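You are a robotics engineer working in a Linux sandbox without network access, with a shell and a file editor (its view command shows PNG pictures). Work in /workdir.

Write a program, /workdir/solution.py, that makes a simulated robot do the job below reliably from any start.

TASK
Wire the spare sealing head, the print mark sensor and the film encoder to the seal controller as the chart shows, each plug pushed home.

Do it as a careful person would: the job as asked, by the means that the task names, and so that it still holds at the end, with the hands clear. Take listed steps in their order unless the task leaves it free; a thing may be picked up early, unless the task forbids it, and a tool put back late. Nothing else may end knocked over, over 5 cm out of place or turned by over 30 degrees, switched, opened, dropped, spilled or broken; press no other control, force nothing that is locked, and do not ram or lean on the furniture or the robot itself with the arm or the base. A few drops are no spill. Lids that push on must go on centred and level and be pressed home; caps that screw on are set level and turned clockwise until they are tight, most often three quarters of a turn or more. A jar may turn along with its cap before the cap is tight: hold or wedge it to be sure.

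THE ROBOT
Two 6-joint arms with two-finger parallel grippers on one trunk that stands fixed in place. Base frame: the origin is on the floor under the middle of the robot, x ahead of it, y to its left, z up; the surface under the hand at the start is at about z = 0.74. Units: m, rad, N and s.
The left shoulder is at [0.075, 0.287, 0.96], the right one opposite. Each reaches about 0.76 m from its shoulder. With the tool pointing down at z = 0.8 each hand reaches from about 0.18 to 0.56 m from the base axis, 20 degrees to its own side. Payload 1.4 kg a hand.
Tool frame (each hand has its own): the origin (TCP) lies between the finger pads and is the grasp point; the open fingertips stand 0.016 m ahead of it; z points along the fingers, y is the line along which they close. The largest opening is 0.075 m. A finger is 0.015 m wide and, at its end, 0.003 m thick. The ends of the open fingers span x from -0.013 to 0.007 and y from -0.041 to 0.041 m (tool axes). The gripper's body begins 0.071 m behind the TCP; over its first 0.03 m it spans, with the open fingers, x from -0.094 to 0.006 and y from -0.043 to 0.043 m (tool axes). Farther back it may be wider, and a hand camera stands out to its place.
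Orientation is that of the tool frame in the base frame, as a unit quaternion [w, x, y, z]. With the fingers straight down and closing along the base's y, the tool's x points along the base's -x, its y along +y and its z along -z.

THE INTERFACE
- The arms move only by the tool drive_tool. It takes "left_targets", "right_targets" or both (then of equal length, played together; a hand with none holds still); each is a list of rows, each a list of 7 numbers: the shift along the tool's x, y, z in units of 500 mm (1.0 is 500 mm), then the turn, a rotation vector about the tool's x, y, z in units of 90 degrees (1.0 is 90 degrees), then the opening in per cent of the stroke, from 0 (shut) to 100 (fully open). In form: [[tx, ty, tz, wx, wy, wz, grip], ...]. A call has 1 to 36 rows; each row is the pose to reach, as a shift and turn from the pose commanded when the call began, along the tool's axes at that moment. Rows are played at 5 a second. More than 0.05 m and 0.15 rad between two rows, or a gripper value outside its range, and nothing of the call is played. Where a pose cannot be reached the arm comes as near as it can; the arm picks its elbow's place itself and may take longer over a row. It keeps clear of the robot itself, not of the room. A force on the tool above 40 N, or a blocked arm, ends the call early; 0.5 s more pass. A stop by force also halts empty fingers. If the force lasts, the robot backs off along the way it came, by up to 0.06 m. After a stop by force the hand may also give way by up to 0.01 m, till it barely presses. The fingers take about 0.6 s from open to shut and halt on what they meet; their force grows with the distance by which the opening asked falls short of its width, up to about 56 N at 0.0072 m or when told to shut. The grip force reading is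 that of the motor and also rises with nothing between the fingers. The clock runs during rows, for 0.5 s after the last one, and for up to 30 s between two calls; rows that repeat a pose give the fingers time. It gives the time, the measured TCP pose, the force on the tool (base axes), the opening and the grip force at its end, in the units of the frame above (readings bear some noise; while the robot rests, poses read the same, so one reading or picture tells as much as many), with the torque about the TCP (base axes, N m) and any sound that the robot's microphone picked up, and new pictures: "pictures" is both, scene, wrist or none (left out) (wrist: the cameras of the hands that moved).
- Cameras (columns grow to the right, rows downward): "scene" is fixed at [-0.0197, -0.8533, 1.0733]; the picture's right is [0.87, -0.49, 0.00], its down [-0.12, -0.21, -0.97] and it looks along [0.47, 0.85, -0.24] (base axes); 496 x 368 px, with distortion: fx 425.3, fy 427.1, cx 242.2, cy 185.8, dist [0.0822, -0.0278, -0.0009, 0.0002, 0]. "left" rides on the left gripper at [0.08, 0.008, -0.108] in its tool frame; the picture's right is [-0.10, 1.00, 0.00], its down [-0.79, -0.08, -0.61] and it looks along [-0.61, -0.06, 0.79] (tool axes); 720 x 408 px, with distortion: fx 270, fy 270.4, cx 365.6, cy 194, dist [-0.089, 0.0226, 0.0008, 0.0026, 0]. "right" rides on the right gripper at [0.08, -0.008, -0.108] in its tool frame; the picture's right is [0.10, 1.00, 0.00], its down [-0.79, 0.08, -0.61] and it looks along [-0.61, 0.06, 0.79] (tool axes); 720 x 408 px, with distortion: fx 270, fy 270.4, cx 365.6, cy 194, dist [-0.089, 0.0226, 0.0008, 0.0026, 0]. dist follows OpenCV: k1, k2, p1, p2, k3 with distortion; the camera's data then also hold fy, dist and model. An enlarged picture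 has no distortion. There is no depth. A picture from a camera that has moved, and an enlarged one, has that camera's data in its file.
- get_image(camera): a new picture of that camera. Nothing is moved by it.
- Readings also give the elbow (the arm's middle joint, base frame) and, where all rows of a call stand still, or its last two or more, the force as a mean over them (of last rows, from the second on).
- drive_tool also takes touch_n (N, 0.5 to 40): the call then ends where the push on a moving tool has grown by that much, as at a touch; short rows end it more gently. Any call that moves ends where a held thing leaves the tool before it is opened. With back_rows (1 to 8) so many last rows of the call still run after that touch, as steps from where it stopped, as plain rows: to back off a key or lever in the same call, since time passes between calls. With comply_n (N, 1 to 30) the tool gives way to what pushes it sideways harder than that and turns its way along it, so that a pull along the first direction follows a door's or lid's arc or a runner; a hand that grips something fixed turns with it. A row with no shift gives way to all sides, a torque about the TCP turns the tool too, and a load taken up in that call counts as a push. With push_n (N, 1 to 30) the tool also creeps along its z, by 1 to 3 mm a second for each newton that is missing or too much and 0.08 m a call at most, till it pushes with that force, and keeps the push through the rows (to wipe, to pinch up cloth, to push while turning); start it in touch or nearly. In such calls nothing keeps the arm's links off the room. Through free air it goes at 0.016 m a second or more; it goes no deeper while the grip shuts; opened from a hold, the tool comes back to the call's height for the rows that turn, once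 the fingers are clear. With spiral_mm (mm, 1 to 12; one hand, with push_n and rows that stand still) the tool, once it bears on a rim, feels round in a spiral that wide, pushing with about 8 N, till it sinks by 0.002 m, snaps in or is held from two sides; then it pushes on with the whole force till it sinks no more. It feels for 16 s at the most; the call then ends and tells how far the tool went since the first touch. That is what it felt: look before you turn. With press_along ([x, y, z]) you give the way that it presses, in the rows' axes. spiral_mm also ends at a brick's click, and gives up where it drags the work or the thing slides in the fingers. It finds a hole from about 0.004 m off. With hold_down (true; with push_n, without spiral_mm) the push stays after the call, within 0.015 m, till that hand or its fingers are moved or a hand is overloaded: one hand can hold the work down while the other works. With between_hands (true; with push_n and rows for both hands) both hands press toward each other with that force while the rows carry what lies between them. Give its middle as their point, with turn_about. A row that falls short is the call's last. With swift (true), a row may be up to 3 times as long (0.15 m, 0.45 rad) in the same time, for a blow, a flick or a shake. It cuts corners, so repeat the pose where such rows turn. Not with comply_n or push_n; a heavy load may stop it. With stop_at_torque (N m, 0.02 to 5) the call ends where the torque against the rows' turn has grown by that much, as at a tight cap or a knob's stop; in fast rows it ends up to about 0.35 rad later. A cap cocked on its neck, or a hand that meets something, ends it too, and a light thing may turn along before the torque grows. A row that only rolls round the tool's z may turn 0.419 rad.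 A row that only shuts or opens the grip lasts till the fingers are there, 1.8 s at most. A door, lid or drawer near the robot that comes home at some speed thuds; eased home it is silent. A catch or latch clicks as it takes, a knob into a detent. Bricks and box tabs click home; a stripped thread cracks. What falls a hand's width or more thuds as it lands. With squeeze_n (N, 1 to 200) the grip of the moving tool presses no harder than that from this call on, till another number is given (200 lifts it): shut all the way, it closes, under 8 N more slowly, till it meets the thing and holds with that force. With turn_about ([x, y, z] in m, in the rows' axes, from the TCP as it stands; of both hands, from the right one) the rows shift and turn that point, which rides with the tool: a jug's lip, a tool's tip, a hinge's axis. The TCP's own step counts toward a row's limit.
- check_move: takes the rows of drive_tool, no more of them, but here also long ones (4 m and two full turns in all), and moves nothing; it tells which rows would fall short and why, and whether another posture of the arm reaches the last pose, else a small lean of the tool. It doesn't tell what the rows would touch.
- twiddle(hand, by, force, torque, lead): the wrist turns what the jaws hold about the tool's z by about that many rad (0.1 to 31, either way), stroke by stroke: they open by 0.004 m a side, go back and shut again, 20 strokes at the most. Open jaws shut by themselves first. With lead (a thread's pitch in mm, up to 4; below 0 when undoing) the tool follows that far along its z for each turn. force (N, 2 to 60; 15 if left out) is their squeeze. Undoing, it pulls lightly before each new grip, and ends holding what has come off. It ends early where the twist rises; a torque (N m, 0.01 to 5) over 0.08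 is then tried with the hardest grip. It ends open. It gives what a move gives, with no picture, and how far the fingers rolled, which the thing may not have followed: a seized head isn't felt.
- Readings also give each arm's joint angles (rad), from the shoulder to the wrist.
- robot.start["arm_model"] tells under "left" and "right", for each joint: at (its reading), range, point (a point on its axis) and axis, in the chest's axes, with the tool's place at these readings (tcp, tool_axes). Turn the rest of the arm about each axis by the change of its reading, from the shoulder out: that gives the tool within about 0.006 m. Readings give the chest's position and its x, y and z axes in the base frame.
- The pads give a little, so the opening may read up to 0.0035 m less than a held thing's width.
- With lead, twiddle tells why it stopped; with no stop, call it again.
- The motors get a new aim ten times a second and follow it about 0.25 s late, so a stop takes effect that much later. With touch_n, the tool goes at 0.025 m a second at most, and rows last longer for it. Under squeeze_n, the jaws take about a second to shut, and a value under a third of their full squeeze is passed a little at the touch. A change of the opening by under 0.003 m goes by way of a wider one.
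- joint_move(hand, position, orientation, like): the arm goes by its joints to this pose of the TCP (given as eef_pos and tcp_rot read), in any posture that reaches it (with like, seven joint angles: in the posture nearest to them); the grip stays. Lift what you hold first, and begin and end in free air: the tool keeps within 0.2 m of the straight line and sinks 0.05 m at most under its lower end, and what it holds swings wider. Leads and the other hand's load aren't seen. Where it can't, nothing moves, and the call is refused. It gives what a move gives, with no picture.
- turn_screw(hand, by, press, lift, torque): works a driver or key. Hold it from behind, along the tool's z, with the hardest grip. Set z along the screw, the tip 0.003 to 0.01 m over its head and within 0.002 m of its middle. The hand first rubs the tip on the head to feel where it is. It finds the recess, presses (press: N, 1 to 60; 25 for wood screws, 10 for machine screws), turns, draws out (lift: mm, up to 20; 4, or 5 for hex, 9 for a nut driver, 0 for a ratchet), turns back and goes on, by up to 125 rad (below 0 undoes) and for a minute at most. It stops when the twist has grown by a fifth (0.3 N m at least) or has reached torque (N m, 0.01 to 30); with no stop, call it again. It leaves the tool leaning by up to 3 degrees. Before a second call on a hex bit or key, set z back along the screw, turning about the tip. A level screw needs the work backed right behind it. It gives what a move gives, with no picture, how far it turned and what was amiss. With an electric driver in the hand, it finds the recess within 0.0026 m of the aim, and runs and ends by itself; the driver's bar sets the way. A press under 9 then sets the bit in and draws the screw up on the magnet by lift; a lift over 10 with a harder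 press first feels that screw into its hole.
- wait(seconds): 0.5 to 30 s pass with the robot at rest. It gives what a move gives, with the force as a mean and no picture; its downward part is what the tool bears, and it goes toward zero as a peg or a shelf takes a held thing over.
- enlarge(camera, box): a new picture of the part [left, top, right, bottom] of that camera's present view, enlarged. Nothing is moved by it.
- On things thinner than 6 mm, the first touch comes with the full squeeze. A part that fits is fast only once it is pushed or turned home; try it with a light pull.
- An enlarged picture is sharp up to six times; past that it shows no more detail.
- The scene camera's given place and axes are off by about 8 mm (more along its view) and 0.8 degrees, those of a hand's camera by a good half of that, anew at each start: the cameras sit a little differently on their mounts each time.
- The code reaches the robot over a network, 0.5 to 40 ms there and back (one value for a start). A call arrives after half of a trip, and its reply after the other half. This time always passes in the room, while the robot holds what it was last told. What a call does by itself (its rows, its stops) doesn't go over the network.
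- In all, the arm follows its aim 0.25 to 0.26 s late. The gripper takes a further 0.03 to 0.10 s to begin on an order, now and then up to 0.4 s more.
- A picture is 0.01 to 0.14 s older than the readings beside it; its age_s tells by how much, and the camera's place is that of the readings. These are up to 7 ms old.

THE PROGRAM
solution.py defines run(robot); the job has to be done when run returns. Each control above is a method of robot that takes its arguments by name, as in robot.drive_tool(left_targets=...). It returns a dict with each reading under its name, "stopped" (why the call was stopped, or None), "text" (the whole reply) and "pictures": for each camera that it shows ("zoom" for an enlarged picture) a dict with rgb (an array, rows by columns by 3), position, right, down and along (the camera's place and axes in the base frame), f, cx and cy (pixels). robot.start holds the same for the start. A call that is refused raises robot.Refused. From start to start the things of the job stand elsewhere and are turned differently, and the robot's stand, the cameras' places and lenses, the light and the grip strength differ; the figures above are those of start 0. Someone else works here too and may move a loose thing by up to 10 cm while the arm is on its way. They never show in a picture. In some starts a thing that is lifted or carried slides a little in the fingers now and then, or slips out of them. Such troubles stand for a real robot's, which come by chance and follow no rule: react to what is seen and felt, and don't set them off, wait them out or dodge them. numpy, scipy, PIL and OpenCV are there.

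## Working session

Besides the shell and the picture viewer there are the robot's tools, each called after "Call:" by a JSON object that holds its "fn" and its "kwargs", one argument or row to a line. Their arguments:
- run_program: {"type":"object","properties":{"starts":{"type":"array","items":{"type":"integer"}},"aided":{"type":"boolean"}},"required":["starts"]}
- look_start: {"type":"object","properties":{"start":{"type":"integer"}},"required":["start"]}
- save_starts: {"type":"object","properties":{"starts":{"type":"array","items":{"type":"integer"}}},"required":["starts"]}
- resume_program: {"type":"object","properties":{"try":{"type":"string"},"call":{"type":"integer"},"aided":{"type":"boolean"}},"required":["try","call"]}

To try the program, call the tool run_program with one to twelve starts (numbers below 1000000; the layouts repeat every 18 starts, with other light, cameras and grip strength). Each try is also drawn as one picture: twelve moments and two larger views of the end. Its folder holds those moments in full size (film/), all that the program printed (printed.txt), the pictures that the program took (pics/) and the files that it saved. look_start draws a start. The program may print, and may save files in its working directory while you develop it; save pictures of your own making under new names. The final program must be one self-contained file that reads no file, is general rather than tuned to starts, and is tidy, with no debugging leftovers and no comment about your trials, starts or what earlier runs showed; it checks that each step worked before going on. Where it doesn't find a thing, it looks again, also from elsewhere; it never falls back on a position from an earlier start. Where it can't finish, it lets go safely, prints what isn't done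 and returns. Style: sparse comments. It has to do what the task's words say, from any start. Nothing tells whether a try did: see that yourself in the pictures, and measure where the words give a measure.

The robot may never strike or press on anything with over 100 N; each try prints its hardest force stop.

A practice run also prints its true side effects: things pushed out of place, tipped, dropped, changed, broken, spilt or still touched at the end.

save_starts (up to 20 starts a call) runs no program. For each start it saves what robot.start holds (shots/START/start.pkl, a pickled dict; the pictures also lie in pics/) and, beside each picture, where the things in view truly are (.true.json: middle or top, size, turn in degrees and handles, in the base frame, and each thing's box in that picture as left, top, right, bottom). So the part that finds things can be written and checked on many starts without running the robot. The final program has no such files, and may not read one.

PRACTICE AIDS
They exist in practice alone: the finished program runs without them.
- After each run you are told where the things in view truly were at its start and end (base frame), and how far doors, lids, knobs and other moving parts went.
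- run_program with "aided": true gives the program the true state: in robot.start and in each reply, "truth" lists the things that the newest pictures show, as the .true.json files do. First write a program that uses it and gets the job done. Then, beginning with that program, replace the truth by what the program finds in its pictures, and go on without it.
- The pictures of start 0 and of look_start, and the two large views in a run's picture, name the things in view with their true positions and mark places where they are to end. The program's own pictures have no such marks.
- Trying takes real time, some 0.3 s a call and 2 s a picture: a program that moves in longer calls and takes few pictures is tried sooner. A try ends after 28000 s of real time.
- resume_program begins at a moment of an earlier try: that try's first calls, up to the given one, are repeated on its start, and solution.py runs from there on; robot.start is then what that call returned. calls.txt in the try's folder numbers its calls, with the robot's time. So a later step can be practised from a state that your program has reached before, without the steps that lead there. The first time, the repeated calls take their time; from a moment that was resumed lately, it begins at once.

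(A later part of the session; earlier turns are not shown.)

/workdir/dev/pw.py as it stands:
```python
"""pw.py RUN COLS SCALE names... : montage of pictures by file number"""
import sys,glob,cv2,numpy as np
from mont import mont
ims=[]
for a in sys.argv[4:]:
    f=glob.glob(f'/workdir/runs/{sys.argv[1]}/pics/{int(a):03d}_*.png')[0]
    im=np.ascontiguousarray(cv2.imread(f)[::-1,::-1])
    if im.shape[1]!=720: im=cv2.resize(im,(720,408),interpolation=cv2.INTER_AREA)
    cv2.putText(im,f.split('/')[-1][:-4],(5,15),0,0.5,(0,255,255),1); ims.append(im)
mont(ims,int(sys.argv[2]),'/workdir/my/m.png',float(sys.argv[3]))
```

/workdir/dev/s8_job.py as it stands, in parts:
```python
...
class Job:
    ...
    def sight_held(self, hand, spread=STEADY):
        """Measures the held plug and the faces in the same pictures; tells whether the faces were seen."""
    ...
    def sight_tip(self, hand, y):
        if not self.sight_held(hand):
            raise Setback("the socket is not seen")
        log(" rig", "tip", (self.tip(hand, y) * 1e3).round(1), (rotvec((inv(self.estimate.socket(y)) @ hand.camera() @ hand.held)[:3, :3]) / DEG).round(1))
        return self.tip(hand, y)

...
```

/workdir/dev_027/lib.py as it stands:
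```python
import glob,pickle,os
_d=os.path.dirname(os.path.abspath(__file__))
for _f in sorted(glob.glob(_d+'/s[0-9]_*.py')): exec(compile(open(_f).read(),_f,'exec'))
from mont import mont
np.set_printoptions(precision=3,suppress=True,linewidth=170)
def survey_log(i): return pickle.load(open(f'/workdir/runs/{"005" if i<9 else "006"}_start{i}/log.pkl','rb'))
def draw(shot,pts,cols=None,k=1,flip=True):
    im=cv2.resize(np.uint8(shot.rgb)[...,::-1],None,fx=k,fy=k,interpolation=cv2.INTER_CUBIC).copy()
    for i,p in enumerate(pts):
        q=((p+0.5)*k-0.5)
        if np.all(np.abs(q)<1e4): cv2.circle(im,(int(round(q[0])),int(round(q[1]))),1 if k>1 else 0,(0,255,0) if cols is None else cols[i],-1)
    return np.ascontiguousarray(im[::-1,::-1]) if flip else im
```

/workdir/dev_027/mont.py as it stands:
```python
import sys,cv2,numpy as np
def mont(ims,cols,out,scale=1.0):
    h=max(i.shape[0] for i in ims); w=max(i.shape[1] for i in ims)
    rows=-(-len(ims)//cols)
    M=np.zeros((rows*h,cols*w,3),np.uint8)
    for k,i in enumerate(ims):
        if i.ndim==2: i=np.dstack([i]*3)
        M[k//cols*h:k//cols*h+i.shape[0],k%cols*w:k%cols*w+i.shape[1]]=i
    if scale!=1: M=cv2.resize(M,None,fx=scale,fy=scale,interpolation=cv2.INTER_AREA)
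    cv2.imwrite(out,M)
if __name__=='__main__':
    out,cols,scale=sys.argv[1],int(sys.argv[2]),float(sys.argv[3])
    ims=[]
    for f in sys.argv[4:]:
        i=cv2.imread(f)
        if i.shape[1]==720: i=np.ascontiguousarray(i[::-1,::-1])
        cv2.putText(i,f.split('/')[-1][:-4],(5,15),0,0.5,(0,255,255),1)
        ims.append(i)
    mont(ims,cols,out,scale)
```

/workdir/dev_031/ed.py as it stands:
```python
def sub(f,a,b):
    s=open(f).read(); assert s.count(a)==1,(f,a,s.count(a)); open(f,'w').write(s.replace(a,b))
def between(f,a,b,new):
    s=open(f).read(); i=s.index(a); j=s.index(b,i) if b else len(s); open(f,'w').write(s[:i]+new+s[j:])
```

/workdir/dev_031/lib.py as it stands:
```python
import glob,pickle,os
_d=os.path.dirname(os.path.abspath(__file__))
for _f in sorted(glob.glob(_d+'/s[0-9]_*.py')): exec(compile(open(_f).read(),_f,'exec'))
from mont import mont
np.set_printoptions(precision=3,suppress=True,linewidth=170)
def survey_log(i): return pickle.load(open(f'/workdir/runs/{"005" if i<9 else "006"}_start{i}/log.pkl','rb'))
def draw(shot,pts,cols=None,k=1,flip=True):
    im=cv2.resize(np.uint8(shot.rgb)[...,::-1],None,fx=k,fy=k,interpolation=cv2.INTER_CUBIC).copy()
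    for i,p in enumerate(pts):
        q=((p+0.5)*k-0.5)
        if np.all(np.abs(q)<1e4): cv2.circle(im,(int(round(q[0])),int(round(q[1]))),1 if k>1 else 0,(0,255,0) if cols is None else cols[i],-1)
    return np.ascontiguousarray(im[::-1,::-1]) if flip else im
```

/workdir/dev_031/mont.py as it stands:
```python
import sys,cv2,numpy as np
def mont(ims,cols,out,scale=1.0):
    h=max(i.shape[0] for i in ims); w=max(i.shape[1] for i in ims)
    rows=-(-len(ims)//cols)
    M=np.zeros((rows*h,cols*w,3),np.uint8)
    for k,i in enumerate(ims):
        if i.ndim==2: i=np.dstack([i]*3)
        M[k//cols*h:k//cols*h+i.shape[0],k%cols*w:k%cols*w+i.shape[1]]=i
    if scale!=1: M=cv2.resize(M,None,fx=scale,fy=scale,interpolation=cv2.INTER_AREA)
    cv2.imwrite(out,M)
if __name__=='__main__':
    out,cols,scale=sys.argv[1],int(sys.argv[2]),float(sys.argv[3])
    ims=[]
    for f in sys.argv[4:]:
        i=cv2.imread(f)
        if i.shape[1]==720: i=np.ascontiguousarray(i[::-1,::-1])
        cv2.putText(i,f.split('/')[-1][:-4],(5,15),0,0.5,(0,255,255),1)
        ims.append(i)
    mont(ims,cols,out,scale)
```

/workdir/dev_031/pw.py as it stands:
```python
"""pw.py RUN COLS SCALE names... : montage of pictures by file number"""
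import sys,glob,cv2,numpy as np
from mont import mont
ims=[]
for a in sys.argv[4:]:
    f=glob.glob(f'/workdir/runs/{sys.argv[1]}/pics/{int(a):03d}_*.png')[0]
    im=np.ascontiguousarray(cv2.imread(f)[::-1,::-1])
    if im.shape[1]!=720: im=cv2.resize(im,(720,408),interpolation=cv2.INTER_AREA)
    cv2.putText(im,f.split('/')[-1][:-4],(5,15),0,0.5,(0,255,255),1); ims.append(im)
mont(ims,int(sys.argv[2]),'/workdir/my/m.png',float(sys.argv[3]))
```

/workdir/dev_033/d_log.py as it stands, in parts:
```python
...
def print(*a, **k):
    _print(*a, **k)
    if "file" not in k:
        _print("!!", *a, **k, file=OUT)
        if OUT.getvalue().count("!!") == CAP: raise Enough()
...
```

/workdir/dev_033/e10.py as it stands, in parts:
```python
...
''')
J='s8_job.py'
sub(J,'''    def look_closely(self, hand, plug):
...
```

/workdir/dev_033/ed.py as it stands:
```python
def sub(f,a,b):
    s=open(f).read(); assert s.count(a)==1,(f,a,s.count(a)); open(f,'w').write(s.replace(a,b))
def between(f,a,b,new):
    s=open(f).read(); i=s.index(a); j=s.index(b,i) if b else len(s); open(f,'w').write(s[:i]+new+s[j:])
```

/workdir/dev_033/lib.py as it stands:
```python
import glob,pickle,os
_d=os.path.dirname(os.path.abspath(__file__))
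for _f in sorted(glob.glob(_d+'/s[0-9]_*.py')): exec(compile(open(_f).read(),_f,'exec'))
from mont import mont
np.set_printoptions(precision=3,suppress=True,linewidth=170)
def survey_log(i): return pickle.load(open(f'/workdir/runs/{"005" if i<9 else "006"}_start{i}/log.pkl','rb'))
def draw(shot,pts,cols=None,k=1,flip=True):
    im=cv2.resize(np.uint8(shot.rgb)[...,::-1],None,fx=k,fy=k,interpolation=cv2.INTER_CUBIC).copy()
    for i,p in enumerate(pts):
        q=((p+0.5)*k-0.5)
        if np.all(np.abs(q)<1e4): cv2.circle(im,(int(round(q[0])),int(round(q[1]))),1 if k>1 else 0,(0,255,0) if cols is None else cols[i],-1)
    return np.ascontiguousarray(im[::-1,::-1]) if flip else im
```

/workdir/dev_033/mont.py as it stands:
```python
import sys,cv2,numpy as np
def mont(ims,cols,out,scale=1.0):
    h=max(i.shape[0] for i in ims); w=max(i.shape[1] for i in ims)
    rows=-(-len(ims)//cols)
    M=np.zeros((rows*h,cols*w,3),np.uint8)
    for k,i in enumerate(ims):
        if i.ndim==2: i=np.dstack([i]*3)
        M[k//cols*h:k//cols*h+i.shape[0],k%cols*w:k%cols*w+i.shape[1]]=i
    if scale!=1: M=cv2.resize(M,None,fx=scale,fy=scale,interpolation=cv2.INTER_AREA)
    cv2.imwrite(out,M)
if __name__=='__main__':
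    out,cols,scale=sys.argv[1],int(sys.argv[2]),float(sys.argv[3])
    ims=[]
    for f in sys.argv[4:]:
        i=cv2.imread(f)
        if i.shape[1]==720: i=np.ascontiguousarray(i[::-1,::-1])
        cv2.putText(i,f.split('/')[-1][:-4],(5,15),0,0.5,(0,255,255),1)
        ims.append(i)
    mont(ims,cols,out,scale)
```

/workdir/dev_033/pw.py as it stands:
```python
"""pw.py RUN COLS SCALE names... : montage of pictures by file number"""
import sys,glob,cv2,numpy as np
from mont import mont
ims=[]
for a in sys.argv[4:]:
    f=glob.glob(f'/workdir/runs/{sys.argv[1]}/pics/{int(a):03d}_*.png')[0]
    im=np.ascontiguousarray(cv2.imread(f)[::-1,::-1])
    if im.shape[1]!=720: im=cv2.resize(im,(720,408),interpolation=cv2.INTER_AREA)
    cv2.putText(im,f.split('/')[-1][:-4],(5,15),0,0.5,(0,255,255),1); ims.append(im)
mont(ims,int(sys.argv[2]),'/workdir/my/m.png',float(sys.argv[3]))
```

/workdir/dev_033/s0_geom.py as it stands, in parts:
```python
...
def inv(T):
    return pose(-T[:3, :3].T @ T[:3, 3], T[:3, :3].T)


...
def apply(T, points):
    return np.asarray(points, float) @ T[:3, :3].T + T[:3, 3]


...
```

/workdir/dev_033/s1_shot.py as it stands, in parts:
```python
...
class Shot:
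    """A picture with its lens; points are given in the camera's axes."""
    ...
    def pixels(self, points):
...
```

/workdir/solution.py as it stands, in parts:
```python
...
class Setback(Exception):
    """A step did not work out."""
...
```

View /workdir/my/m.png

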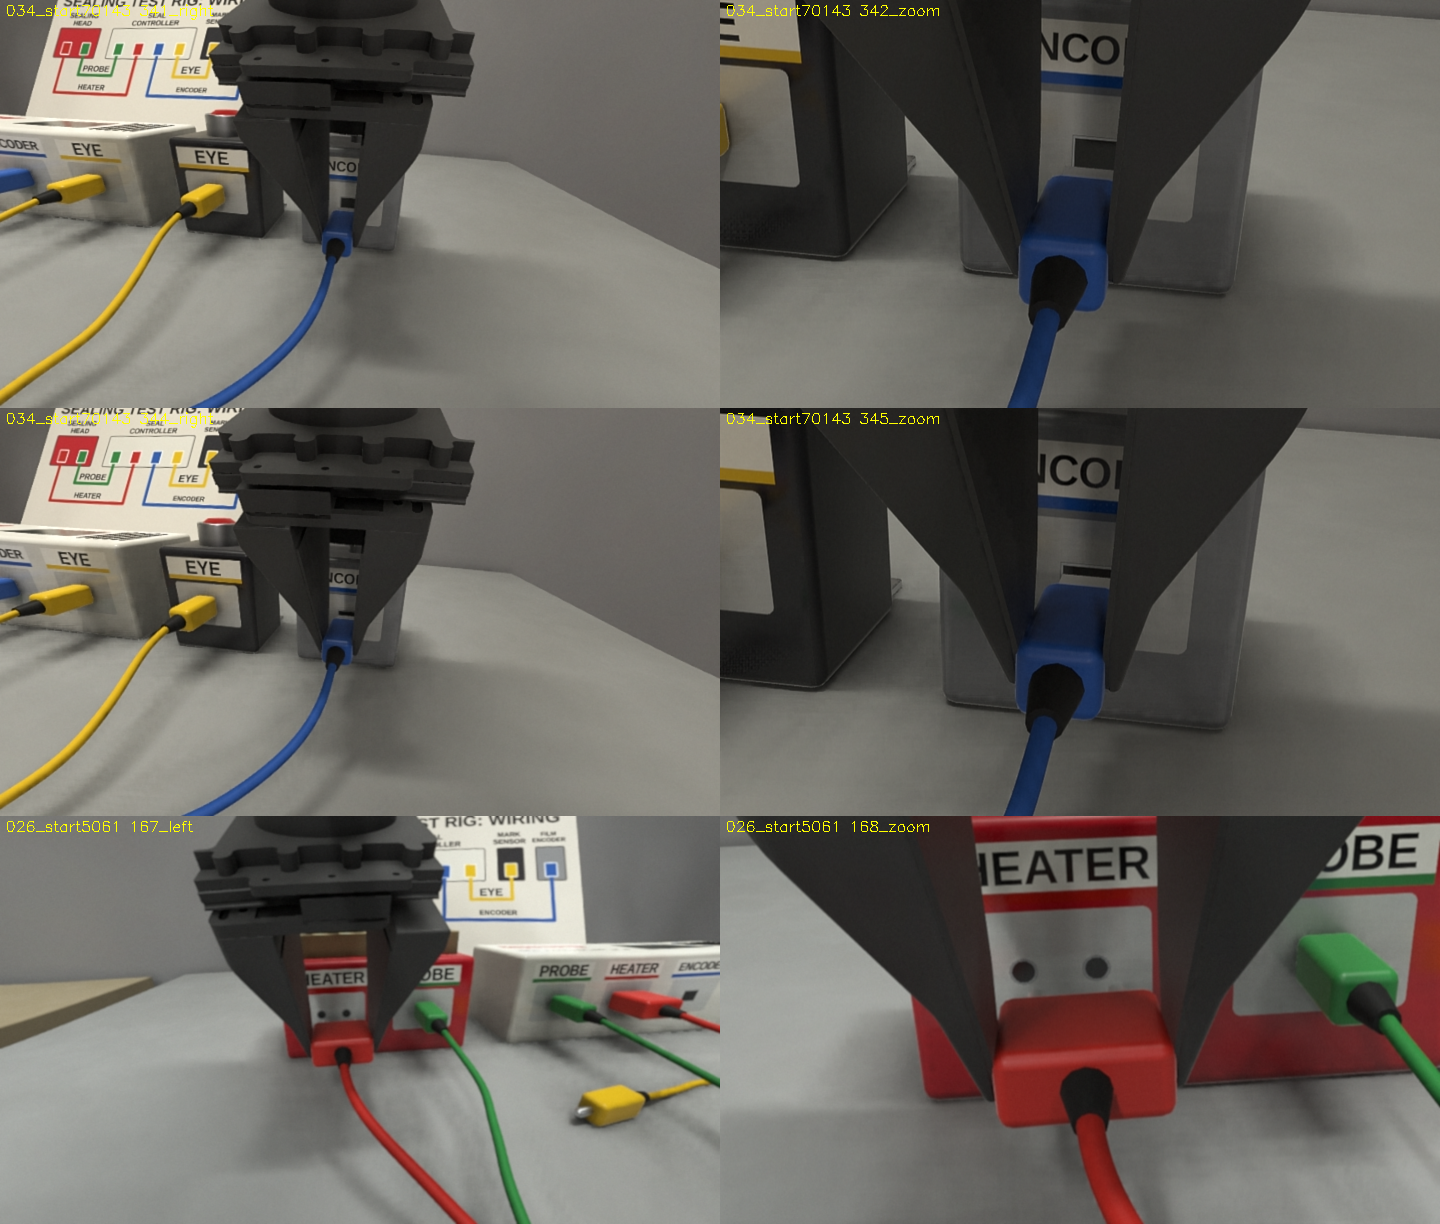

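```bash
cd /workdir/dev; cat > t44.py <<'E'
import sys,json,glob,cv2,numpy as np
from lib import *
def load(run,n):
    f=glob.glob(f'/workdir/runs/{run}/pics/{n:03d}_*.png')[0]
    d=json.load(open(f[:-4]+'.json')); d['rgb']=cv2.imread(f)[...,::-1].copy(); return d
def cmp(run,a,b):
    w,z=load(run,a),load(run,b); W,Z=Shot(w),Shot(z)
    h,wd=z['rgb'].shape[:2]
    u,v=np.meshgrid(np.arange(0,wd,1.),np.arange(0,h,1.))
    rays=np.stack([(u-z['cx'])/z['f'],(v-z['cy'])/z.get('fy',z['f']),np.ones_like(u)],-1)
    at=W.pixels(apply(inv(W.read)@Z.read,rays*0.15)).astype(np.float32)
    A=cv2.remap(w['rgb'],at[...,0],at[...,1],cv2.INTER_CUBIC).mean(2).astype(np.float32); B=cv2.GaussianBlur(z['rgb'].mean(2).astype(np.float32),(0,0),1.5)
    fl=cv2.calcOpticalFlowFarneback(A,B,None,0.5,3,41,5,7,1.5,0)
    g=np.hypot(*np.gradient(B))>2
    k=z['f']/w['f']
    print(run,a,b,'age',w['age_s'],z.get('age_s'),'flow in wide px: p50 %.2f p90 %.2f'%tuple(np.percentile(np.hypot(fl[...,0],fl[...,1])[g],[50,90])/k),'dpos',np.round((np.array(z['position'])-w['position'])*1e3,2))
for a in (341,344): cmp('034_start70143',a,a+1)
cmp('026_start5061',164,165);cmp('026_start5061',167,168)
cmp('033_start70021',252,253);cmp('033_start70021',255,256)
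E
python t44.py; sed -n 1,200p s1_shot.py
```

```text
034_start70143 341 342 age 0.096 0.099 flow in wide px: p50 0.40 p90 0.63 dpos [ 0.1 -0.1  0.1]
034_start70143 344 345 age 0.09 0.094 flow in wide px: p50 0.32 p90 0.99 dpos [ 0.  -0.1  0.1]
026_start5061 164 165 age 0.134 0.107 flow in wide px: p50 0.23 p90 0.59 dpos [0. 0. 0.]
026_start5061 167 168 age 0.134 0.117 flow in wide px: p50 0.87 p90 1.61 dpos [ 0.  -0.1  0. ]
033_start70021 252 253 age 0.018 0.045 flow in wide px: p50 0.34 p90 0.50 dpos [0. 0. 0.]
033_start70021 255 256 age 0.04 0.023 flow in wide px: p50 0.15 p90 0.35 dpos [ 0.  -0.1  0. ]


# ---------------------------------------------------------------- pictures

class Shot:
    """A picture with its lens; points are given in the camera's axes."""

    def __init__(self, picture, gains=1.0):
        self.rgb = np.minimum(picture["rgb"] * np.float32(gains), 255).astype(np.float32)
        self.image = cv2.GaussianBlur(self.rgb, (0, 0), 0.7)
        self.light = cv2.GaussianBlur((self.rgb / 255) ** 2.2, (0, 0), 0.7)
        self.size = np.array(self.rgb.shape[1::-1])
        self.f = np.array([picture["f"], picture.get("fy", picture["f"])])
        self.centre = np.array([picture["cx"], picture["cy"]])
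        self.dist = np.array(picture.get("dist", np.zeros(5)), float)
        self.hidden = np.zeros(self.rgb.shape[:2], np.uint8)
        axes = np.stack([picture[k] for k in ("right", "down", "along")], 1)
        self.camera = self.read = pose(picture["position"], Rotation.from_matrix(axes).as_matrix())

    def pixels(self, points):
        depth = np.maximum(points[..., 2], 1e-3)
        x, y = np.clip(points[..., 0] / depth, -3, 3), np.clip(points[..., 1] / depth, -3, 3)
        k1, k2, p1, p2, k3 = self.dist
        r = x * x + y * y
        g = 1 + r * (k1 + r * (k2 + r * k3))
        u = x * g + 2 * p1 * x * y + p2 * (r + 2 * x * x)
        v = y * g + 2 * p2 * x * y + p1 * (r + 2 * y * y)
        return np.stack([u, v], -1) * self.f + self.centre

    def inside(self, pixels, margin=2):
        return np.all((pixels >= margin) & (pixels <= self.size - 1 - margin), -1)

    def open_at(self, pixels):
        return self.inside(pixels) & (self.sample(pixels, self.hidden) == 0)

    def sample(self, pixels, image=None):
        image = self.image if image is None else image
        count = pixels.size // 2
        grid = np.resize(pixels.astype(np.float32), (count // 1000 + 1, 1000, 2))
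        out = cv2.remap(image, grid, None, cv2.INTER_LINEAR, borderMode=cv2.BORDER_REPLICATE)
        return out.reshape((-1,) + image.shape[2:])[:count].reshape(pixels.shape[:-1] + image.shape[2:])

    def profiles(self, points, ways, reach):
        """Light along lines across model points, whose ways are their outward and tangent directions."""
        at = self.pixels(points)
        along = unit(self.pixels(points + 1e-4 * ways[:, 1]) - at)
        across = along[:, ::-1] * [1, -1]
        across *= np.sign(np.sum(across * (self.pixels(points + 1e-4 * ways[:, 0]) - at), 1))[:, None]
        line = at[:, None] + np.arange(-reach, reach + 1)[:, None] * across[:, None]
        return at, across, sum(self.sample(line + k * along[:, None], self.light) for k in (-1, 0, 1)) / 3

    def find_edges(self, points, ways, change, reach, least):
        """Seeks steps of the given colour from inside to outside: their pixels, directions and relative sizes."""
        at, across, profile = self.profiles(points, ways, reach + 2)
        step = np.einsum("nkc,nc->nk", profile[:, 2:] - profile[:, :-2], change)
        shift, size = best_peaks(step, 0.5 * step[:, 1:-1] / (profile[:, 2:-2].mean(2) + 0.01))
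        return at + shift[:, None] * across, across, size * (size > least) * self.open_at(at)


def best_peaks(step, worth):
    """In each row the offset from the middle of the best peak, near ones preferred, and its worth."""
    reach = worth.shape[1] // 2
    worth = worth * (step[:, 1:-1] >= step[:, :-2]) * (step[:, 1:-1] > step[:, 2:])
    best = np.argmax(worth * np.exp(-0.5 * (np.arange(-reach, reach + 1) / (reach + 0.5)) ** 2), 1)
    rows = np.arange(len(step))
    a, b, c = (step[rows, best + k] for k in range(3))
    return best - reach + np.clip(0.5 * (a - c) / np.minimum(a - 2 * b + c, -1e-9), -0.5, 0.5), worth[rows, best]


def fit_edges(measure, prior, reaches, start=None):
    """Robust least squares of unknowns with zero mean and the given covariance.

    measure(x, reach) gives a function of x for the pixel residuals, and their weights.
    """
    information = np.linalg.inv(prior)
    x = np.zeros(len(prior)) if start is None else start.copy()
    for reach in reaches:
        residuals, weights = measure(x, reach)
        for scale in (0.6, 0.35, 0.25):
            r, J = jacobian(residuals, x)
            w = weights / (1 + (r / max(0.6, scale * reach)) ** 2) ** 2
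            H = J.T @ (J * w[:, None]) + information
            x = x - np.linalg.solve(H, J.T @ (w * r) + information @ x)
    return x, np.linalg.inv(H), np.where(weights > 0, residuals(x), np.inf)
```

```bash
cd /workdir/dev; cat > e_edit.py <<'E'
from ed import *
sub('s8_job.py','''        if not self.sight_held(hand):
            raise Setback("the socket is not seen")''','''        if not any(self.sight_held(hand) for _ in range(3)):
            raise Setback("the socket is not seen")''')
E
python e_edit.py; ./final.sh; cp ../solution.py ../solution_035.py; rm -rf ../dev_035; mkdir ../dev_035; cp s[0-9]_*.py ../dev_035; diff ../solution_033.py ../solution.py; python -c "
S=[80010+19*k for k in range(6,18)]; print(S,[s%18 for s in S])"
```

```text
1572 ../solution.py
undefined []
long lines []
737,739c737,740
<     def correct(self, target):
<         """Moves the command by what is missing to a true pose nearby."""
<         trouble = self.follow([self.command @ inv(self.read) @ self.reading_for(target)[0]], rest=0)
---
>     def correct(self, target, share=1.0):
>         """Moves the command by what is missing to a true pose nearby, or by a share of it."""
>         missing = untwist(inv(self.read) @ self.reading_for(target)[0])
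>         trouble = self.follow([self.command @ twist(share * missing)], rest=0)
742a744,751
>     def ease_to(self, target, step):
>         """Makes up a miss by nudges of at most that length; a long one overshoots when the joints slip."""
>         miss = np.linalg.norm(target[:3, 3] - self.tool()[:3, 3])
>         for _ in range(int(miss / step) + 1):
>             if miss > 0.0025:
>                 self.correct(target, min(1, step / miss))
>                 miss = np.linalg.norm(target[:3, 3] - self.tool()[:3, 3])
> 
1184,1187c1193,1194
<         miss = tool[:3, 3] - hand.tool()[:3, 3]
<         if np.linalg.norm(miss) > 0.0025:
<             with suppress(Setback):
<                 hand.correct(tool)
---
>         with suppress(Setback):
>             hand.ease_to(tool, step=0.0025 if grip.high else 0.03)
1191c1198
<         if spare > 0.0012:
---
>         if spare > 0.0004:
1193c1200
<         if not -0.0045 < spare <= 0.0012:
---
>         if not -0.0045 < spare <= 0.0004:
1331c1338
<         if not self.sight_held(hand):
---
>         if not any(self.sight_held(hand) for _ in range(3)):
[80124, 80143, 80162, 80181, 80200, 80219, 80238, 80257, 80276, 80295, 80314, 80333] [6, 7, 8, 9, 10, 11, 12, 13, 14, 15, 16, 17]
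```

Call:
{"fn": "run_program", "kwargs": {
  "starts": [80124,80143,80162,80181,80200,80219,80238,80257,80276,80295,80314,80333]
}}

```text
start 80124: the program ran to its end; ended at 526 s after 340 calls; force stops 0; side effects: none; picture: runs/035_start80124/film.png
truly, at the start (base frame, m): green probe lead middle [0.396, -0.063, 0.743]; green plug middle [0.364, 0.162, 0.747], turned 9.0 degrees; green plug middle [0.433, -0.287, 0.747], turned -170.0 degrees; red heater lead middle [0.335, 0.012, 0.743]; red plug middle [0.344, 0.241, 0.748], turned -2.0 degrees; red plug middle [0.304, -0.215, 0.748], turned 168.0 degrees; blue encoder lead middle [0.274, -0.168, 0.743]; blue plug middle [0.291, 0.058, 0.747], turned -4.0 degrees; blue plug middle [0.256, -0.394, 0.747], turned 176.0 degrees; yellow eye lead middle [0.349, -0.209, 0.743]; yellow plug middle [0.361, 0.016, 0.747], turned -2.0 degrees; yellow plug middle [0.333, -0.433, 0.747], turned 176.0 degrees
truly, at the end (base frame, m): green probe lead middle [0.41, 0.014, 0.76]; green plug middle [0.46, 0.115, 0.778], turned -90.0 degrees; green plug middle [0.46, -0.005, 0.778], turned -90.0 degrees; red heater lead middle [0.358, 0.053, 0.757]; red plug middle [0.463, 0.185, 0.778], turned -90.0 degrees; red plug middle [0.462, -0.075, 0.778], turned -90.0 degrees; blue encoder lead middle [0.36, -0.286, 0.763]; blue plug middle [0.459, -0.145, 0.778], turned -90.0 degrees; blue plug middle [0.459, -0.425, 0.778], turned -90.0 degrees; yellow eye lead middle [0.34, -0.266, 0.756]; yellow plug middle [0.458, -0.215, 0.778], turned -90.0 degrees; yellow plug middle [0.458, -0.322, 0.778], turned -90.0 degrees

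start 80143: the program ran to its end; ended at 559 s after 374 calls; force stops 0; side effects: none; picture: runs/035_start80143/film.png
truly, at the start (base frame, m): green probe lead middle [0.475, -0.065, 0.744]; green plug middle [0.478, 0.16, 0.747], turned 1.0 degrees; green plug middle [0.479, -0.29, 0.747], turned 180.0 degrees; red heater lead middle [0.387, 0.097, 0.743]; red plug middle [0.408, 0.325, 0.748], turned -15.0 degrees; red plug middle [0.378, -0.132, 0.748], turned 176.0 degrees; blue encoder lead middle [0.449, 0.025, 0.743]; blue plug middle [0.417, 0.249, 0.747], turned 3.0 degrees; blue plug middle [0.488, -0.197, 0.748], turned -168.0 degrees; yellow eye lead middle [0.407, -0.079, 0.743]; yellow plug middle [0.398, 0.146, 0.747], turned 2.0 degrees; yellow plug middle [0.416, -0.303, 0.747], turned -178.0 degrees
truly, at the end (base frame, m): green probe lead middle [0.393, 0.172, 0.758]; green plug middle [0.51, 0.215, 0.778], turned -90.0 degrees; green plug middle [0.51, 0.095, 0.778], turned -90.0 degrees; red heater lead middle [0.407, 0.154, 0.758]; red plug middle [0.513, 0.285, 0.778], turned -90.0 degrees; red plug middle [0.512, 0.025, 0.778], turned -90.0 degrees; blue encoder lead middle [0.411, -0.186, 0.757]; blue plug middle [0.509, -0.045, 0.778], turned -90.0 degrees; blue plug middle [0.509, -0.325, 0.778], turned -90.0 degrees; yellow eye lead middle [0.39, -0.159, 0.758]; yellow plug middle [0.508, -0.115, 0.778], turned -91.0 degrees; yellow plug middle [0.508, -0.222, 0.778], turned -90.0 degrees
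Setback: stopped in row 1 (right hand): the held thing left the tool; the commanded pose is now the measured one.
Setback: there is no room to take the plug.

start 80162: the program ran to its end; ended at 459 s after 298 calls; force stops 0; side effects: none; picture: runs/035_start80162/film.png
truly, at the start (base frame, m): green probe lead middle [0.437, -0.11, 0.743]; green plug middle [0.438, 0.116, 0.747], turned 0.0 degrees; green plug middle [0.436, -0.337, 0.747], turned 180.0 degrees; red heater lead middle [0.31, -0.046, 0.744]; red plug middle [0.275, 0.181, 0.748], turned 6.0 degrees; red plug middle [0.358, -0.27, 0.748], turned -165.0 degrees; blue encoder lead middle [0.397, -0.254, 0.743]; blue plug middle [0.351, -0.034, 0.751], turned 10.0 degrees; blue plug middle [0.45, -0.474, 0.747], turned -167.0 degrees; yellow eye lead middle [0.337, -0.141, 0.743]; yellow plug middle [0.357, 0.083, 0.747], turned -5.0 degrees; yellow plug middle [0.317, -0.365, 0.747], turned 174.0 degrees
truly, at the end (base frame, m): green probe lead middle [0.34, 0.054, 0.757]; green plug middle [0.46, 0.115, 0.778], turned -90.0 degrees; green plug middle [0.46, -0.005, 0.778], turned -90.0 degrees; red heater lead middle [0.356, 0.055, 0.762]; red plug middle [0.463, 0.185, 0.778], turned -90.0 degrees; red plug middle [0.462, -0.075, 0.778], turned -90.0 degrees; blue encoder lead middle [0.361, -0.286, 0.757]; blue plug middle [0.459, -0.145, 0.778], turned -90.0 degrees; blue plug middle [0.459, -0.425, 0.778], turned -90.0 degrees; yellow eye lead middle [0.34, -0.26, 0.758]; yellow plug middle [0.458, -0.215, 0.778], turned -90.0 degrees; yellow plug middle [0.458, -0.322, 0.778], turned -90.0 degrees

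start 80181: the program ran to its end; ended at 444 s after 300 calls; force stops 0; side effects: none; picture: runs/035_start80181/film.png
truly, at the start (base frame, m): green probe lead middle [0.416, 0.059, 0.744]; green plug middle [0.414, 0.284, 0.747], turned 1.0 degrees; green plug middle [0.41, -0.165, 0.747], turned 179.0 degrees; red heater lead middle [0.346, 0.098, 0.743]; red plug middle [0.35, 0.328, 0.748], turned -1.0 degrees; red plug middle [0.341, -0.131, 0.748], turned 179.0 degrees; blue encoder lead middle [0.306, -0.214, 0.743]; blue plug middle [0.268, 0.009, 0.747], turned 10.0 degrees; blue plug middle [0.344, -0.438, 0.747], turned -170.0 degrees; yellow eye lead middle [0.424, -0.05, 0.744]; yellow plug middle [0.399, 0.17, 0.748], turned 12.0 degrees; yellow plug middle [0.445, -0.273, 0.747], turned -177.0 degrees; wiring chart middle [0.728, -0.107, 0.873], turned -105.0 degrees
truly, at the end (base frame, m): green probe lead middle [0.34, 0.11, 0.758]; green plug middle [0.46, 0.165, 0.778], turned -90.0 degrees; green plug middle [0.46, 0.045, 0.778], turned -90.0 degrees; red heater lead middle [0.357, 0.104, 0.758]; red plug middle [0.463, 0.235, 0.778], turned -90.0 degrees; red plug middle [0.462, -0.025, 0.778], turned -90.0 degrees; blue encoder lead middle [0.36, -0.236, 0.763]; blue plug middle [0.459, -0.095, 0.778], turned -90.0 degrees; blue plug middle [0.459, -0.375, 0.778], turned -90.0 degrees; yellow eye lead middle [0.34, -0.216, 0.756]; yellow plug middle [0.458, -0.165, 0.778], turned -90.0 degrees; yellow plug middle [0.458, -0.272, 0.778], turned -90.0 degrees

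start 80200: the program ran to its end; ended at 502 s after 341 calls; force stops 0; side effects: none; picture: runs/035_start80200/film.png
truly, at the start (base frame, m): green probe lead middle [0.424, 0.109, 0.743]; green plug middle [0.433, 0.336, 0.747], turned -2.0 degrees; green plug middle [0.415, -0.118, 0.747], turned 178.0 degrees; red heater lead middle [0.33, 0.159, 0.743]; red plug middle [0.33, 0.388, 0.748], turned 1.0 degrees; red plug middle [0.304, -0.068, 0.748], turned 166.0 degrees; blue encoder lead middle [0.264, 0.094, 0.743]; blue plug middle [0.259, 0.32, 0.747], turned 1.0 degrees; blue plug middle [0.27, -0.133, 0.747], turned -179.0 degrees; yellow eye lead middle [0.361, 0.034, 0.743]; yellow plug middle [0.388, 0.257, 0.747], turned -7.0 degrees; yellow plug middle [0.333, -0.189, 0.747], turned 173.0 degrees
truly, at the end (base frame, m): green probe lead middle [0.34, 0.212, 0.758]; green plug middle [0.46, 0.265, 0.778], turned -90.0 degrees; green plug middle [0.46, 0.145, 0.778], turned -90.0 degrees; red heater lead middle [0.356, 0.204, 0.758]; red plug middle [0.462, 0.335, 0.778], turned -90.0 degrees; red plug middle [0.462, 0.075, 0.778], turned -90.0 degrees; blue encoder lead middle [0.36, -0.136, 0.763]; blue plug middle [0.459, 0.005, 0.778], turned -90.0 degrees; blue plug middle [0.459, -0.275, 0.778], turned -90.0 degrees; yellow eye lead middle [0.34, -0.117, 0.756]; yellow plug middle [0.458, -0.065, 0.778], turned -90.0 degrees; yellow plug middle [0.458, -0.172, 0.778], turned -90.0 degrees

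start 80219: the program ran to its end; ended at 462 s after 311 calls; force stops 0; side effects: none; picture: runs/035_start80219/film.png
truly, at the start (base frame, m): green probe lead middle [0.412, 0.109, 0.743]; green plug middle [0.393, 0.335, 0.747], turned 6.0 degrees; green plug middle [0.45, -0.113, 0.747], turned -164.0 degrees; red heater lead middle [0.301, 0.038, 0.743]; red plug middle [0.293, 0.267, 0.748], turned 2.0 degrees; red plug middle [0.309, -0.192, 0.748], turned -178.0 degrees; blue encoder lead middle [0.334, -0.136, 0.743]; blue plug middle [0.345, 0.09, 0.747], turned -3.0 degrees; blue plug middle [0.324, -0.362, 0.747], turned 177.0 degrees; yellow eye lead middle [0.429, -0.135, 0.743]; yellow plug middle [0.449, 0.088, 0.747], turned -3.0 degrees; yellow plug middle [0.408, -0.358, 0.747], turned 177.0 degrees
truly, at the end (base frame, m): green probe lead middle [0.345, 0.159, 0.756]; green plug middle [0.46, 0.215, 0.778], turned -90.0 degrees; green plug middle [0.46, 0.095, 0.778], turned -90.0 degrees; red heater lead middle [0.356, 0.154, 0.761]; red plug middle [0.463, 0.285, 0.778], turned -90.0 degrees; red plug middle [0.462, 0.025, 0.778], turned -90.0 degrees; blue encoder lead middle [0.359, -0.186, 0.762]; blue plug middle [0.459, -0.045, 0.778], turned -90.0 degrees; blue plug middle [0.459, -0.325, 0.778], turned -90.0 degrees; yellow eye lead middle [0.34, -0.166, 0.756]; yellow plug middle [0.458, -0.115, 0.778], turned -90.0 degrees; yellow plug middle [0.458, -0.222, 0.778], turned -90.0 degrees
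Setback: the fingers did not close on the plug alone.

start 80238: the program ran to its end; ended at 747 s after 558 calls; force stops 1, the hardest at 42 N; side effects: none; picture: runs/035_start80238/film.png
truly, at the start (base frame, m): green probe lead middle [0.477, -0.014, 0.743]; green plug middle [0.476, 0.211, 0.747], turned 0.0 degrees; green plug middle [0.471, -0.238, 0.747], turned 176.0 degrees; red heater lead middle [0.405, 0.041, 0.743]; red plug middle [0.415, 0.27, 0.748], turned -3.0 degrees; red plug middle [0.395, -0.188, 0.748], turned 177.0 degrees; blue encoder lead middle [0.34, -0.116, 0.743]; blue plug middle [0.311, 0.109, 0.747], turned 7.0 degrees; blue plug middle [0.37, -0.34, 0.747], turned -173.0 degrees; yellow eye lead middle [0.486, -0.152, 0.743]; yellow plug middle [0.496, 0.071, 0.747], turned -3.0 degrees; yellow plug middle [0.481, -0.375, 0.747], turned 177.0 degrees
truly, at the end (base frame, m): green probe lead middle [0.415, 0.047, 0.778]; green plug middle [0.51, 0.165, 0.778], turned -90.0 degrees; green plug middle [0.51, 0.045, 0.777], turned -90.0 degrees; red heater lead middle [0.429, 0.07, 0.766]; red plug middle [0.513, 0.235, 0.778], turned -90.0 degrees; red plug middle [0.512, -0.025, 0.778], turned -90.0 degrees; blue encoder lead middle [0.411, -0.236, 0.757]; blue plug middle [0.509, -0.095, 0.778], turned -90.0 degrees; blue plug middle [0.509, -0.375, 0.778], turned -90.0 degrees; yellow eye lead middle [0.434, -0.155, 0.761]; yellow plug middle [0.508, -0.165, 0.778], turned 87.0 degrees; yellow plug middle [0.508, -0.272, 0.778], turned -90.0 degrees
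Setback: stopped in row 5 (right hand): the arm was blocked; the commanded pose is now the measured one.
Setback: stopped in row 5 (right hand): the force on the tool passed its limit at 42 N (the readings are from after the stop); the commanded pose is now the measured one.

start 80257: the program ran to its end; ended at 536 s after 353 calls; force stops 0; side effects: none; picture: runs/035_start80257/film.png
truly, at the start (base frame, m): green probe lead middle [0.454, 0.083, 0.743]; green plug middle [0.445, 0.309, 0.747], turned 0.0 degrees; green plug middle [0.5, -0.137, 0.747], turned -163.0 degrees; red heater lead middle [0.389, 0.1, 0.743]; red plug middle [0.391, 0.33, 0.748], turned 0.0 degrees; red plug middle [0.387, -0.129, 0.748], turned 180.0 degrees; blue encoder lead middle [0.327, 0.069, 0.743]; blue plug middle [0.339, 0.295, 0.747], turned -3.0 degrees; blue plug middle [0.316, -0.157, 0.747], turned 177.0 degrees; yellow eye lead middle [0.424, -0.095, 0.743]; yellow plug middle [0.407, 0.13, 0.747], turned 5.0 degrees; yellow plug middle [0.443, -0.319, 0.747], turned -175.0 degrees
truly, at the end (base frame, m): green probe lead middle [0.39, 0.215, 0.757]; green plug middle [0.51, 0.265, 0.778], turned -90.0 degrees; green plug middle [0.51, 0.145, 0.778], turned -90.0 degrees; red heater lead middle [0.407, 0.204, 0.758]; red plug middle [0.513, 0.335, 0.778], turned -90.0 degrees; red plug middle [0.512, 0.075, 0.778], turned -90.0 degrees; blue encoder lead middle [0.41, -0.136, 0.763]; blue plug middle [0.51, 0.005, 0.778], turned -90.0 degrees; blue plug middle [0.509, -0.275, 0.778], turned -90.0 degrees; yellow eye lead middle [0.39, -0.117, 0.756]; yellow plug middle [0.508, -0.065, 0.778], turned -90.0 degrees; yellow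 plug middle [0.508, -0.172, 0.778], turned -91.0 degrees
Setback: there is no room to take the plug.

start 80276: the program ran to its end; ended at 553 s after 432 calls; force stops 0; side effects: none; picture: runs/035_start80276/film.png
truly, at the start (base frame, m): green probe lead middle [0.479, -0.004, 0.743]; green plug middle [0.461, 0.222, 0.747], turned 5.0 degrees; green plug middle [0.497, -0.231, 0.747], turned -175.0 degrees; red heater lead middle [0.389, 0.009, 0.743]; red plug middle [0.386, 0.239, 0.748], turned 1.0 degrees; red plug middle [0.392, -0.22, 0.748], turned -179.0 degrees; blue encoder lead middle [0.324, -0.128, 0.743]; blue plug middle [0.342, 0.098, 0.747], turned -5.0 degrees; blue plug middle [0.306, -0.354, 0.747], turned 175.0 degrees; yellow eye lead middle [0.449, -0.08, 0.743]; yellow plug middle [0.416, 0.142, 0.747], turned 8.0 degrees; yellow plug middle [0.482, -0.303, 0.747], turned -172.0 degrees
truly, at the end (base frame, m): green probe lead middle [0.391, 0.116, 0.758]; green plug middle [0.51, 0.165, 0.778], turned -90.0 degrees; green plug middle [0.51, 0.045, 0.778], turned -90.0 degrees; red heater lead middle [0.406, 0.105, 0.758]; red plug middle [0.512, 0.235, 0.778], turned -90.0 degrees; red plug middle [0.512, -0.025, 0.778], turned -91.0 degrees; blue encoder lead middle [0.41, -0.236, 0.763]; blue plug middle [0.509, -0.095, 0.778], turned -90.0 degrees; blue plug middle [0.509, -0.375, 0.778], turned -90.0 degrees; yellow eye lead middle [0.39, -0.216, 0.756]; yellow plug middle [0.508, -0.165, 0.778], turned -90.0 degrees; yellow plug middle [0.508, -0.272, 0.778], turned -90.0 degrees

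start 80295: the program ran to its end; ended at 617 s after 464 calls; force stops 0; side effects: none; picture: runs/035_start80295/film.png
truly, at the start (base frame, m): green probe lead middle [0.462, -0.11, 0.743]; green plug middle [0.463, 0.116, 0.747], turned 0.0 degrees; green plug middle [0.461, -0.337, 0.747], turned 180.0 degrees; red heater lead middle [0.374, -0.019, 0.743]; red plug middle [0.404, 0.208, 0.748], turned -5.0 degrees; red plug middle [0.337, -0.246, 0.748], turned 170.0 degrees; blue encoder lead middle [0.314, -0.119, 0.743]; blue plug middle [0.311, 0.107, 0.747], turned 1.0 degrees; blue plug middle [0.316, -0.346, 0.747], turned -179.0 degrees; yellow eye lead middle [0.407, -0.102, 0.743]; yellow plug middle [0.418, 0.12, 0.747], turned 4.0 degrees; yellow plug middle [0.391, -0.325, 0.747], turned 179.0 degrees
truly, at the end (base frame, m): green probe lead middle [0.462, 0.156, 0.761]; green plug middle [0.51, 0.165, 0.778], turned -90.0 degrees; green plug middle [0.51, 0.045, 0.778], turned -90.0 degrees; red heater lead middle [0.406, 0.103, 0.758]; red plug middle [0.513, 0.235, 0.778], turned -90.0 degrees; red plug middle [0.512, -0.025, 0.778], turned -90.0 degrees; blue encoder lead middle [0.409, -0.236, 0.763]; blue plug middle [0.509, -0.095, 0.778], turned -90.0 degrees; blue plug middle [0.509, -0.375, 0.778], turned -90.0 degrees; yellow eye lead middle [0.39, -0.219, 0.756]; yellow plug middle [0.508, -0.165, 0.778], turned -90.0 degrees; yellow plug middle [0.508, -0.272, 0.778], turned -90.0 degrees
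Setback: the plug does not go in.

start 80314: the program ran to its end; ended at 478 s after 323 calls; force stops 0; side effects: none; picture: runs/035_start80314/film.png
truly, at the start (base frame, m): green probe lead middle [0.418, 0.15, 0.743]; green plug middle [0.422, 0.376, 0.747], turned -1.0 degrees; green plug middle [0.413, -0.077, 0.747], turned 179.0 degrees; red heater lead middle [0.332, 0.124, 0.744]; red plug middle [0.315, 0.352, 0.748], turned 4.0 degrees; red plug middle [0.301, -0.099, 0.752], turned 160.0 degrees; blue encoder lead middle [0.308, -0.115, 0.743]; blue plug middle [0.274, 0.108, 0.747], turned 9.0 degrees; blue plug middle [0.342, -0.339, 0.747], turned -171.0 degrees; yellow eye lead middle [0.33, 0.007, 0.743]; yellow plug middle [0.299, 0.228, 0.747], turned 3.0 degrees; yellow plug middle [0.366, -0.214, 0.747], turned -172.0 degrees
truly, at the end (base frame, m): green probe lead middle [0.344, 0.222, 0.758]; green plug middle [0.46, 0.265, 0.778], turned -90.0 degrees; green plug middle [0.46, 0.145, 0.778], turned -90.0 degrees; red heater lead middle [0.357, 0.205, 0.758]; red plug middle [0.463, 0.335, 0.778], turned -90.0 degrees; red plug middle [0.462, 0.075, 0.778], turned -90.0 degrees; blue encoder lead middle [0.359, -0.136, 0.763]; blue plug middle [0.459, 0.005, 0.778], turned -90.0 degrees; blue plug middle [0.459, -0.275, 0.778], turned -90.0 degrees; yellow eye lead middle [0.34, -0.118, 0.757]; yellow plug middle [0.458, -0.065, 0.778], turned -90.0 degrees; yellow plug middle [0.457, -0.172, 0.779], turned -90.0 degrees

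start 80333: the program ran to its end; ended at 510 s after 375 calls; force stops 0; side effects: none; picture: runs/035_start80333/film.png
truly, at the start (base frame, m): green probe lead middle [0.473, 0.096, 0.743]; green plug middle [0.459, 0.323, 0.747], turned 4.0 degrees; green plug middle [0.488, -0.13, 0.747], turned -176.0 degrees; red heater lead middle [0.372, 0.109, 0.744]; red plug middle [0.41, 0.335, 0.748], turned -7.0 degrees; red plug middle [0.307, -0.11, 0.748], turned 157.0 degrees; blue encoder lead middle [0.36, -0.039, 0.743]; blue plug middle [0.34, 0.187, 0.747], turned 5.0 degrees; blue plug middle [0.381, -0.264, 0.747], turned -173.0 degrees; yellow eye lead middle [0.427, -0.031, 0.743]; yellow plug middle [0.412, 0.193, 0.747], turned 4.0 degrees; yellow plug middle [0.441, -0.256, 0.747], turned -176.0 degrees
truly, at the end (base frame, m): green probe lead middle [0.391, 0.215, 0.758]; green plug middle [0.51, 0.265, 0.778], turned -90.0 degrees; green plug middle [0.51, 0.145, 0.778], turned -90.0 degrees; red heater lead middle [0.407, 0.205, 0.758]; red plug middle [0.513, 0.335, 0.778], turned -90.0 degrees; red plug middle [0.512, 0.075, 0.778], turned -90.0 degrees; blue encoder lead middle [0.409, -0.136, 0.763]; blue plug middle [0.509, 0.005, 0.778], turned -90.0 degrees; blue plug middle [0.509, -0.275, 0.778], turned -90.0 degrees; yellow eye lead middle [0.39, -0.117, 0.756]; yellow plug middle [0.508, -0.065, 0.778], turned -90.0 degrees; yellow plug middle [0.508, -0.172, 0.778], turned -90.0 degrees
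```

View /workdir/runs/035_start80238/film.png

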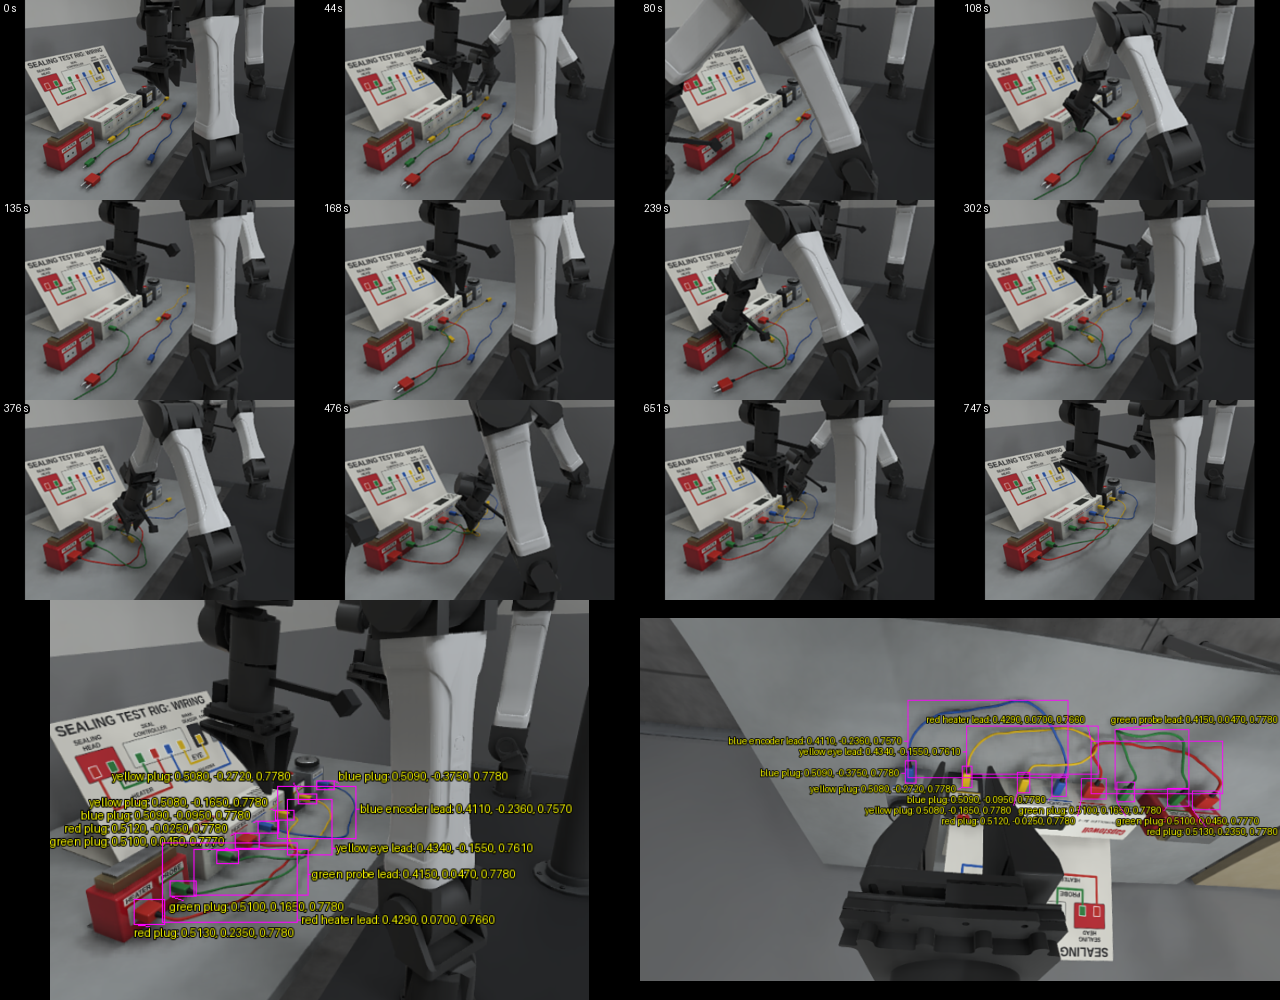

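```bash
cd /workdir; for r in 035_start80238 035_start80143; do echo $r; ls runs/$r/pics | grep png | sed 's/.png//' | tr '\n' ' ' | sed 's/_left/L/g;s/_right/R/g;s/_zoom/z/g'; echo; grep -v -E "(drive_tool|get_image|enlarge)$" runs/$r/calls.txt; done
```

```text
035_start80238
000L 000R 000_scene 002L 003z 005L 006z 007z 010R 011z 013R 014z 015z 019L 020R 024R 025z 033L 034z 053L 054R 058L 059z 065L 066z 069L 070z 073L 074z 081L 082z 087L 088R 093L 094z 100L 101z 104L 105z 110L 111z 118L 119z 125L 126R 129L 130z 135L 136z 139L 140z 144L 145z 151L 152z 154L 155z 164L 165z 171L 172z 177L 178z 186L 187z 194L 195z 197L 198z 204L 205z 210L 211R 214L 215z 220L 221z 223L 224z 228L 229z 233L 234z 240L 241z 246L 247R 250R 251z 262L 263R 265R 266z 271R 272z 274R 275z 278R 279z 286R 287z 291L 292R 296L 297z 308L 309R 311R 312z 316R 317z 320R 321z 326R 327z 333R 334z 338L 339R 343R 344z 351R 352z 354R 355z 368L 369z 370z 372L 373z 374z 377R 378z 379z 381R 382z 383z 386L 387z 391L 392z 394L 395z 398L 399z 405L 406R 409R 410z 415R 416z 418R 419z 423R 424z 430R 431z 433R 434z 439L 440R 443R 444z 449R 450z 452R 453z 459R 460z 466R 467z 471L 472R 475R 476z 481R 482z 484R 485z 489R 490z 492R 493z 499R 500z 502R 503z 506R 507z 514R 515z 520L 521z 522z 524L 525z 526z 529R 530z 531z 533R 534z 535z 537L 538R 541L 542z 547L 548z 550L 551z 557L 558z 564L 565z 569L 570z 576L 577z 584L 585z 590L 591z 592z 594L 595z 596z 599R 600z 601z 603R 604z 605z 
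319 474.1 s joint_move
325 483.6 s joint_move
035_start80143
000L 000R 000_scene 002L 003z 005L 006z 007z 010R 011z 013R 014z 015z 019L 020R 024R 025z 035L 036R 040L 041z 054L 055R 058L 059z 065L 066z 068L 070z 074L 075z 082L 083z 088L 089R 094L 095z 100L 101z 104L 105z 108L 109z 114L 115z 124L 125z 132L 133z 139L 140z 146L 147R 150L 151z 156L 157z 159L 160z 164L 165z 171L 172z 177L 178R 180L 181z 186L 187z 189L 190z 192L 193z 200L 201z 205L 206R 209R 210z 220L 221R 224R 225z 235L 236R 237L 238R 242R 252L 253R 255R 256z 260R 261z 264R 265z 271R 272z 278R 279z 283L 284R 287R 288z 292R 293z 295R 296z 301R 302z 305R 306z 313R 314z 320R 321z 327R 328z 334R 335z 340L 341R 343R 344z 348R 349z 351R 352z 355R 356z 363R 364z 368L 369R 371R 372z 376R 377z 380R 381z 383R 384z 390R 391z 396L 397z 398z 400L 401z 402z 405R 406z 407z 410R 411z 412z 
32 75.5 s joint_move
```

```bash
cd /workdir/dev; python pw.py 035_start80238 3 0.7 19 20 53 54 87 88 125 126 246 247 262 263 291 292 296 308 309 338
```

```text
(no output)
```

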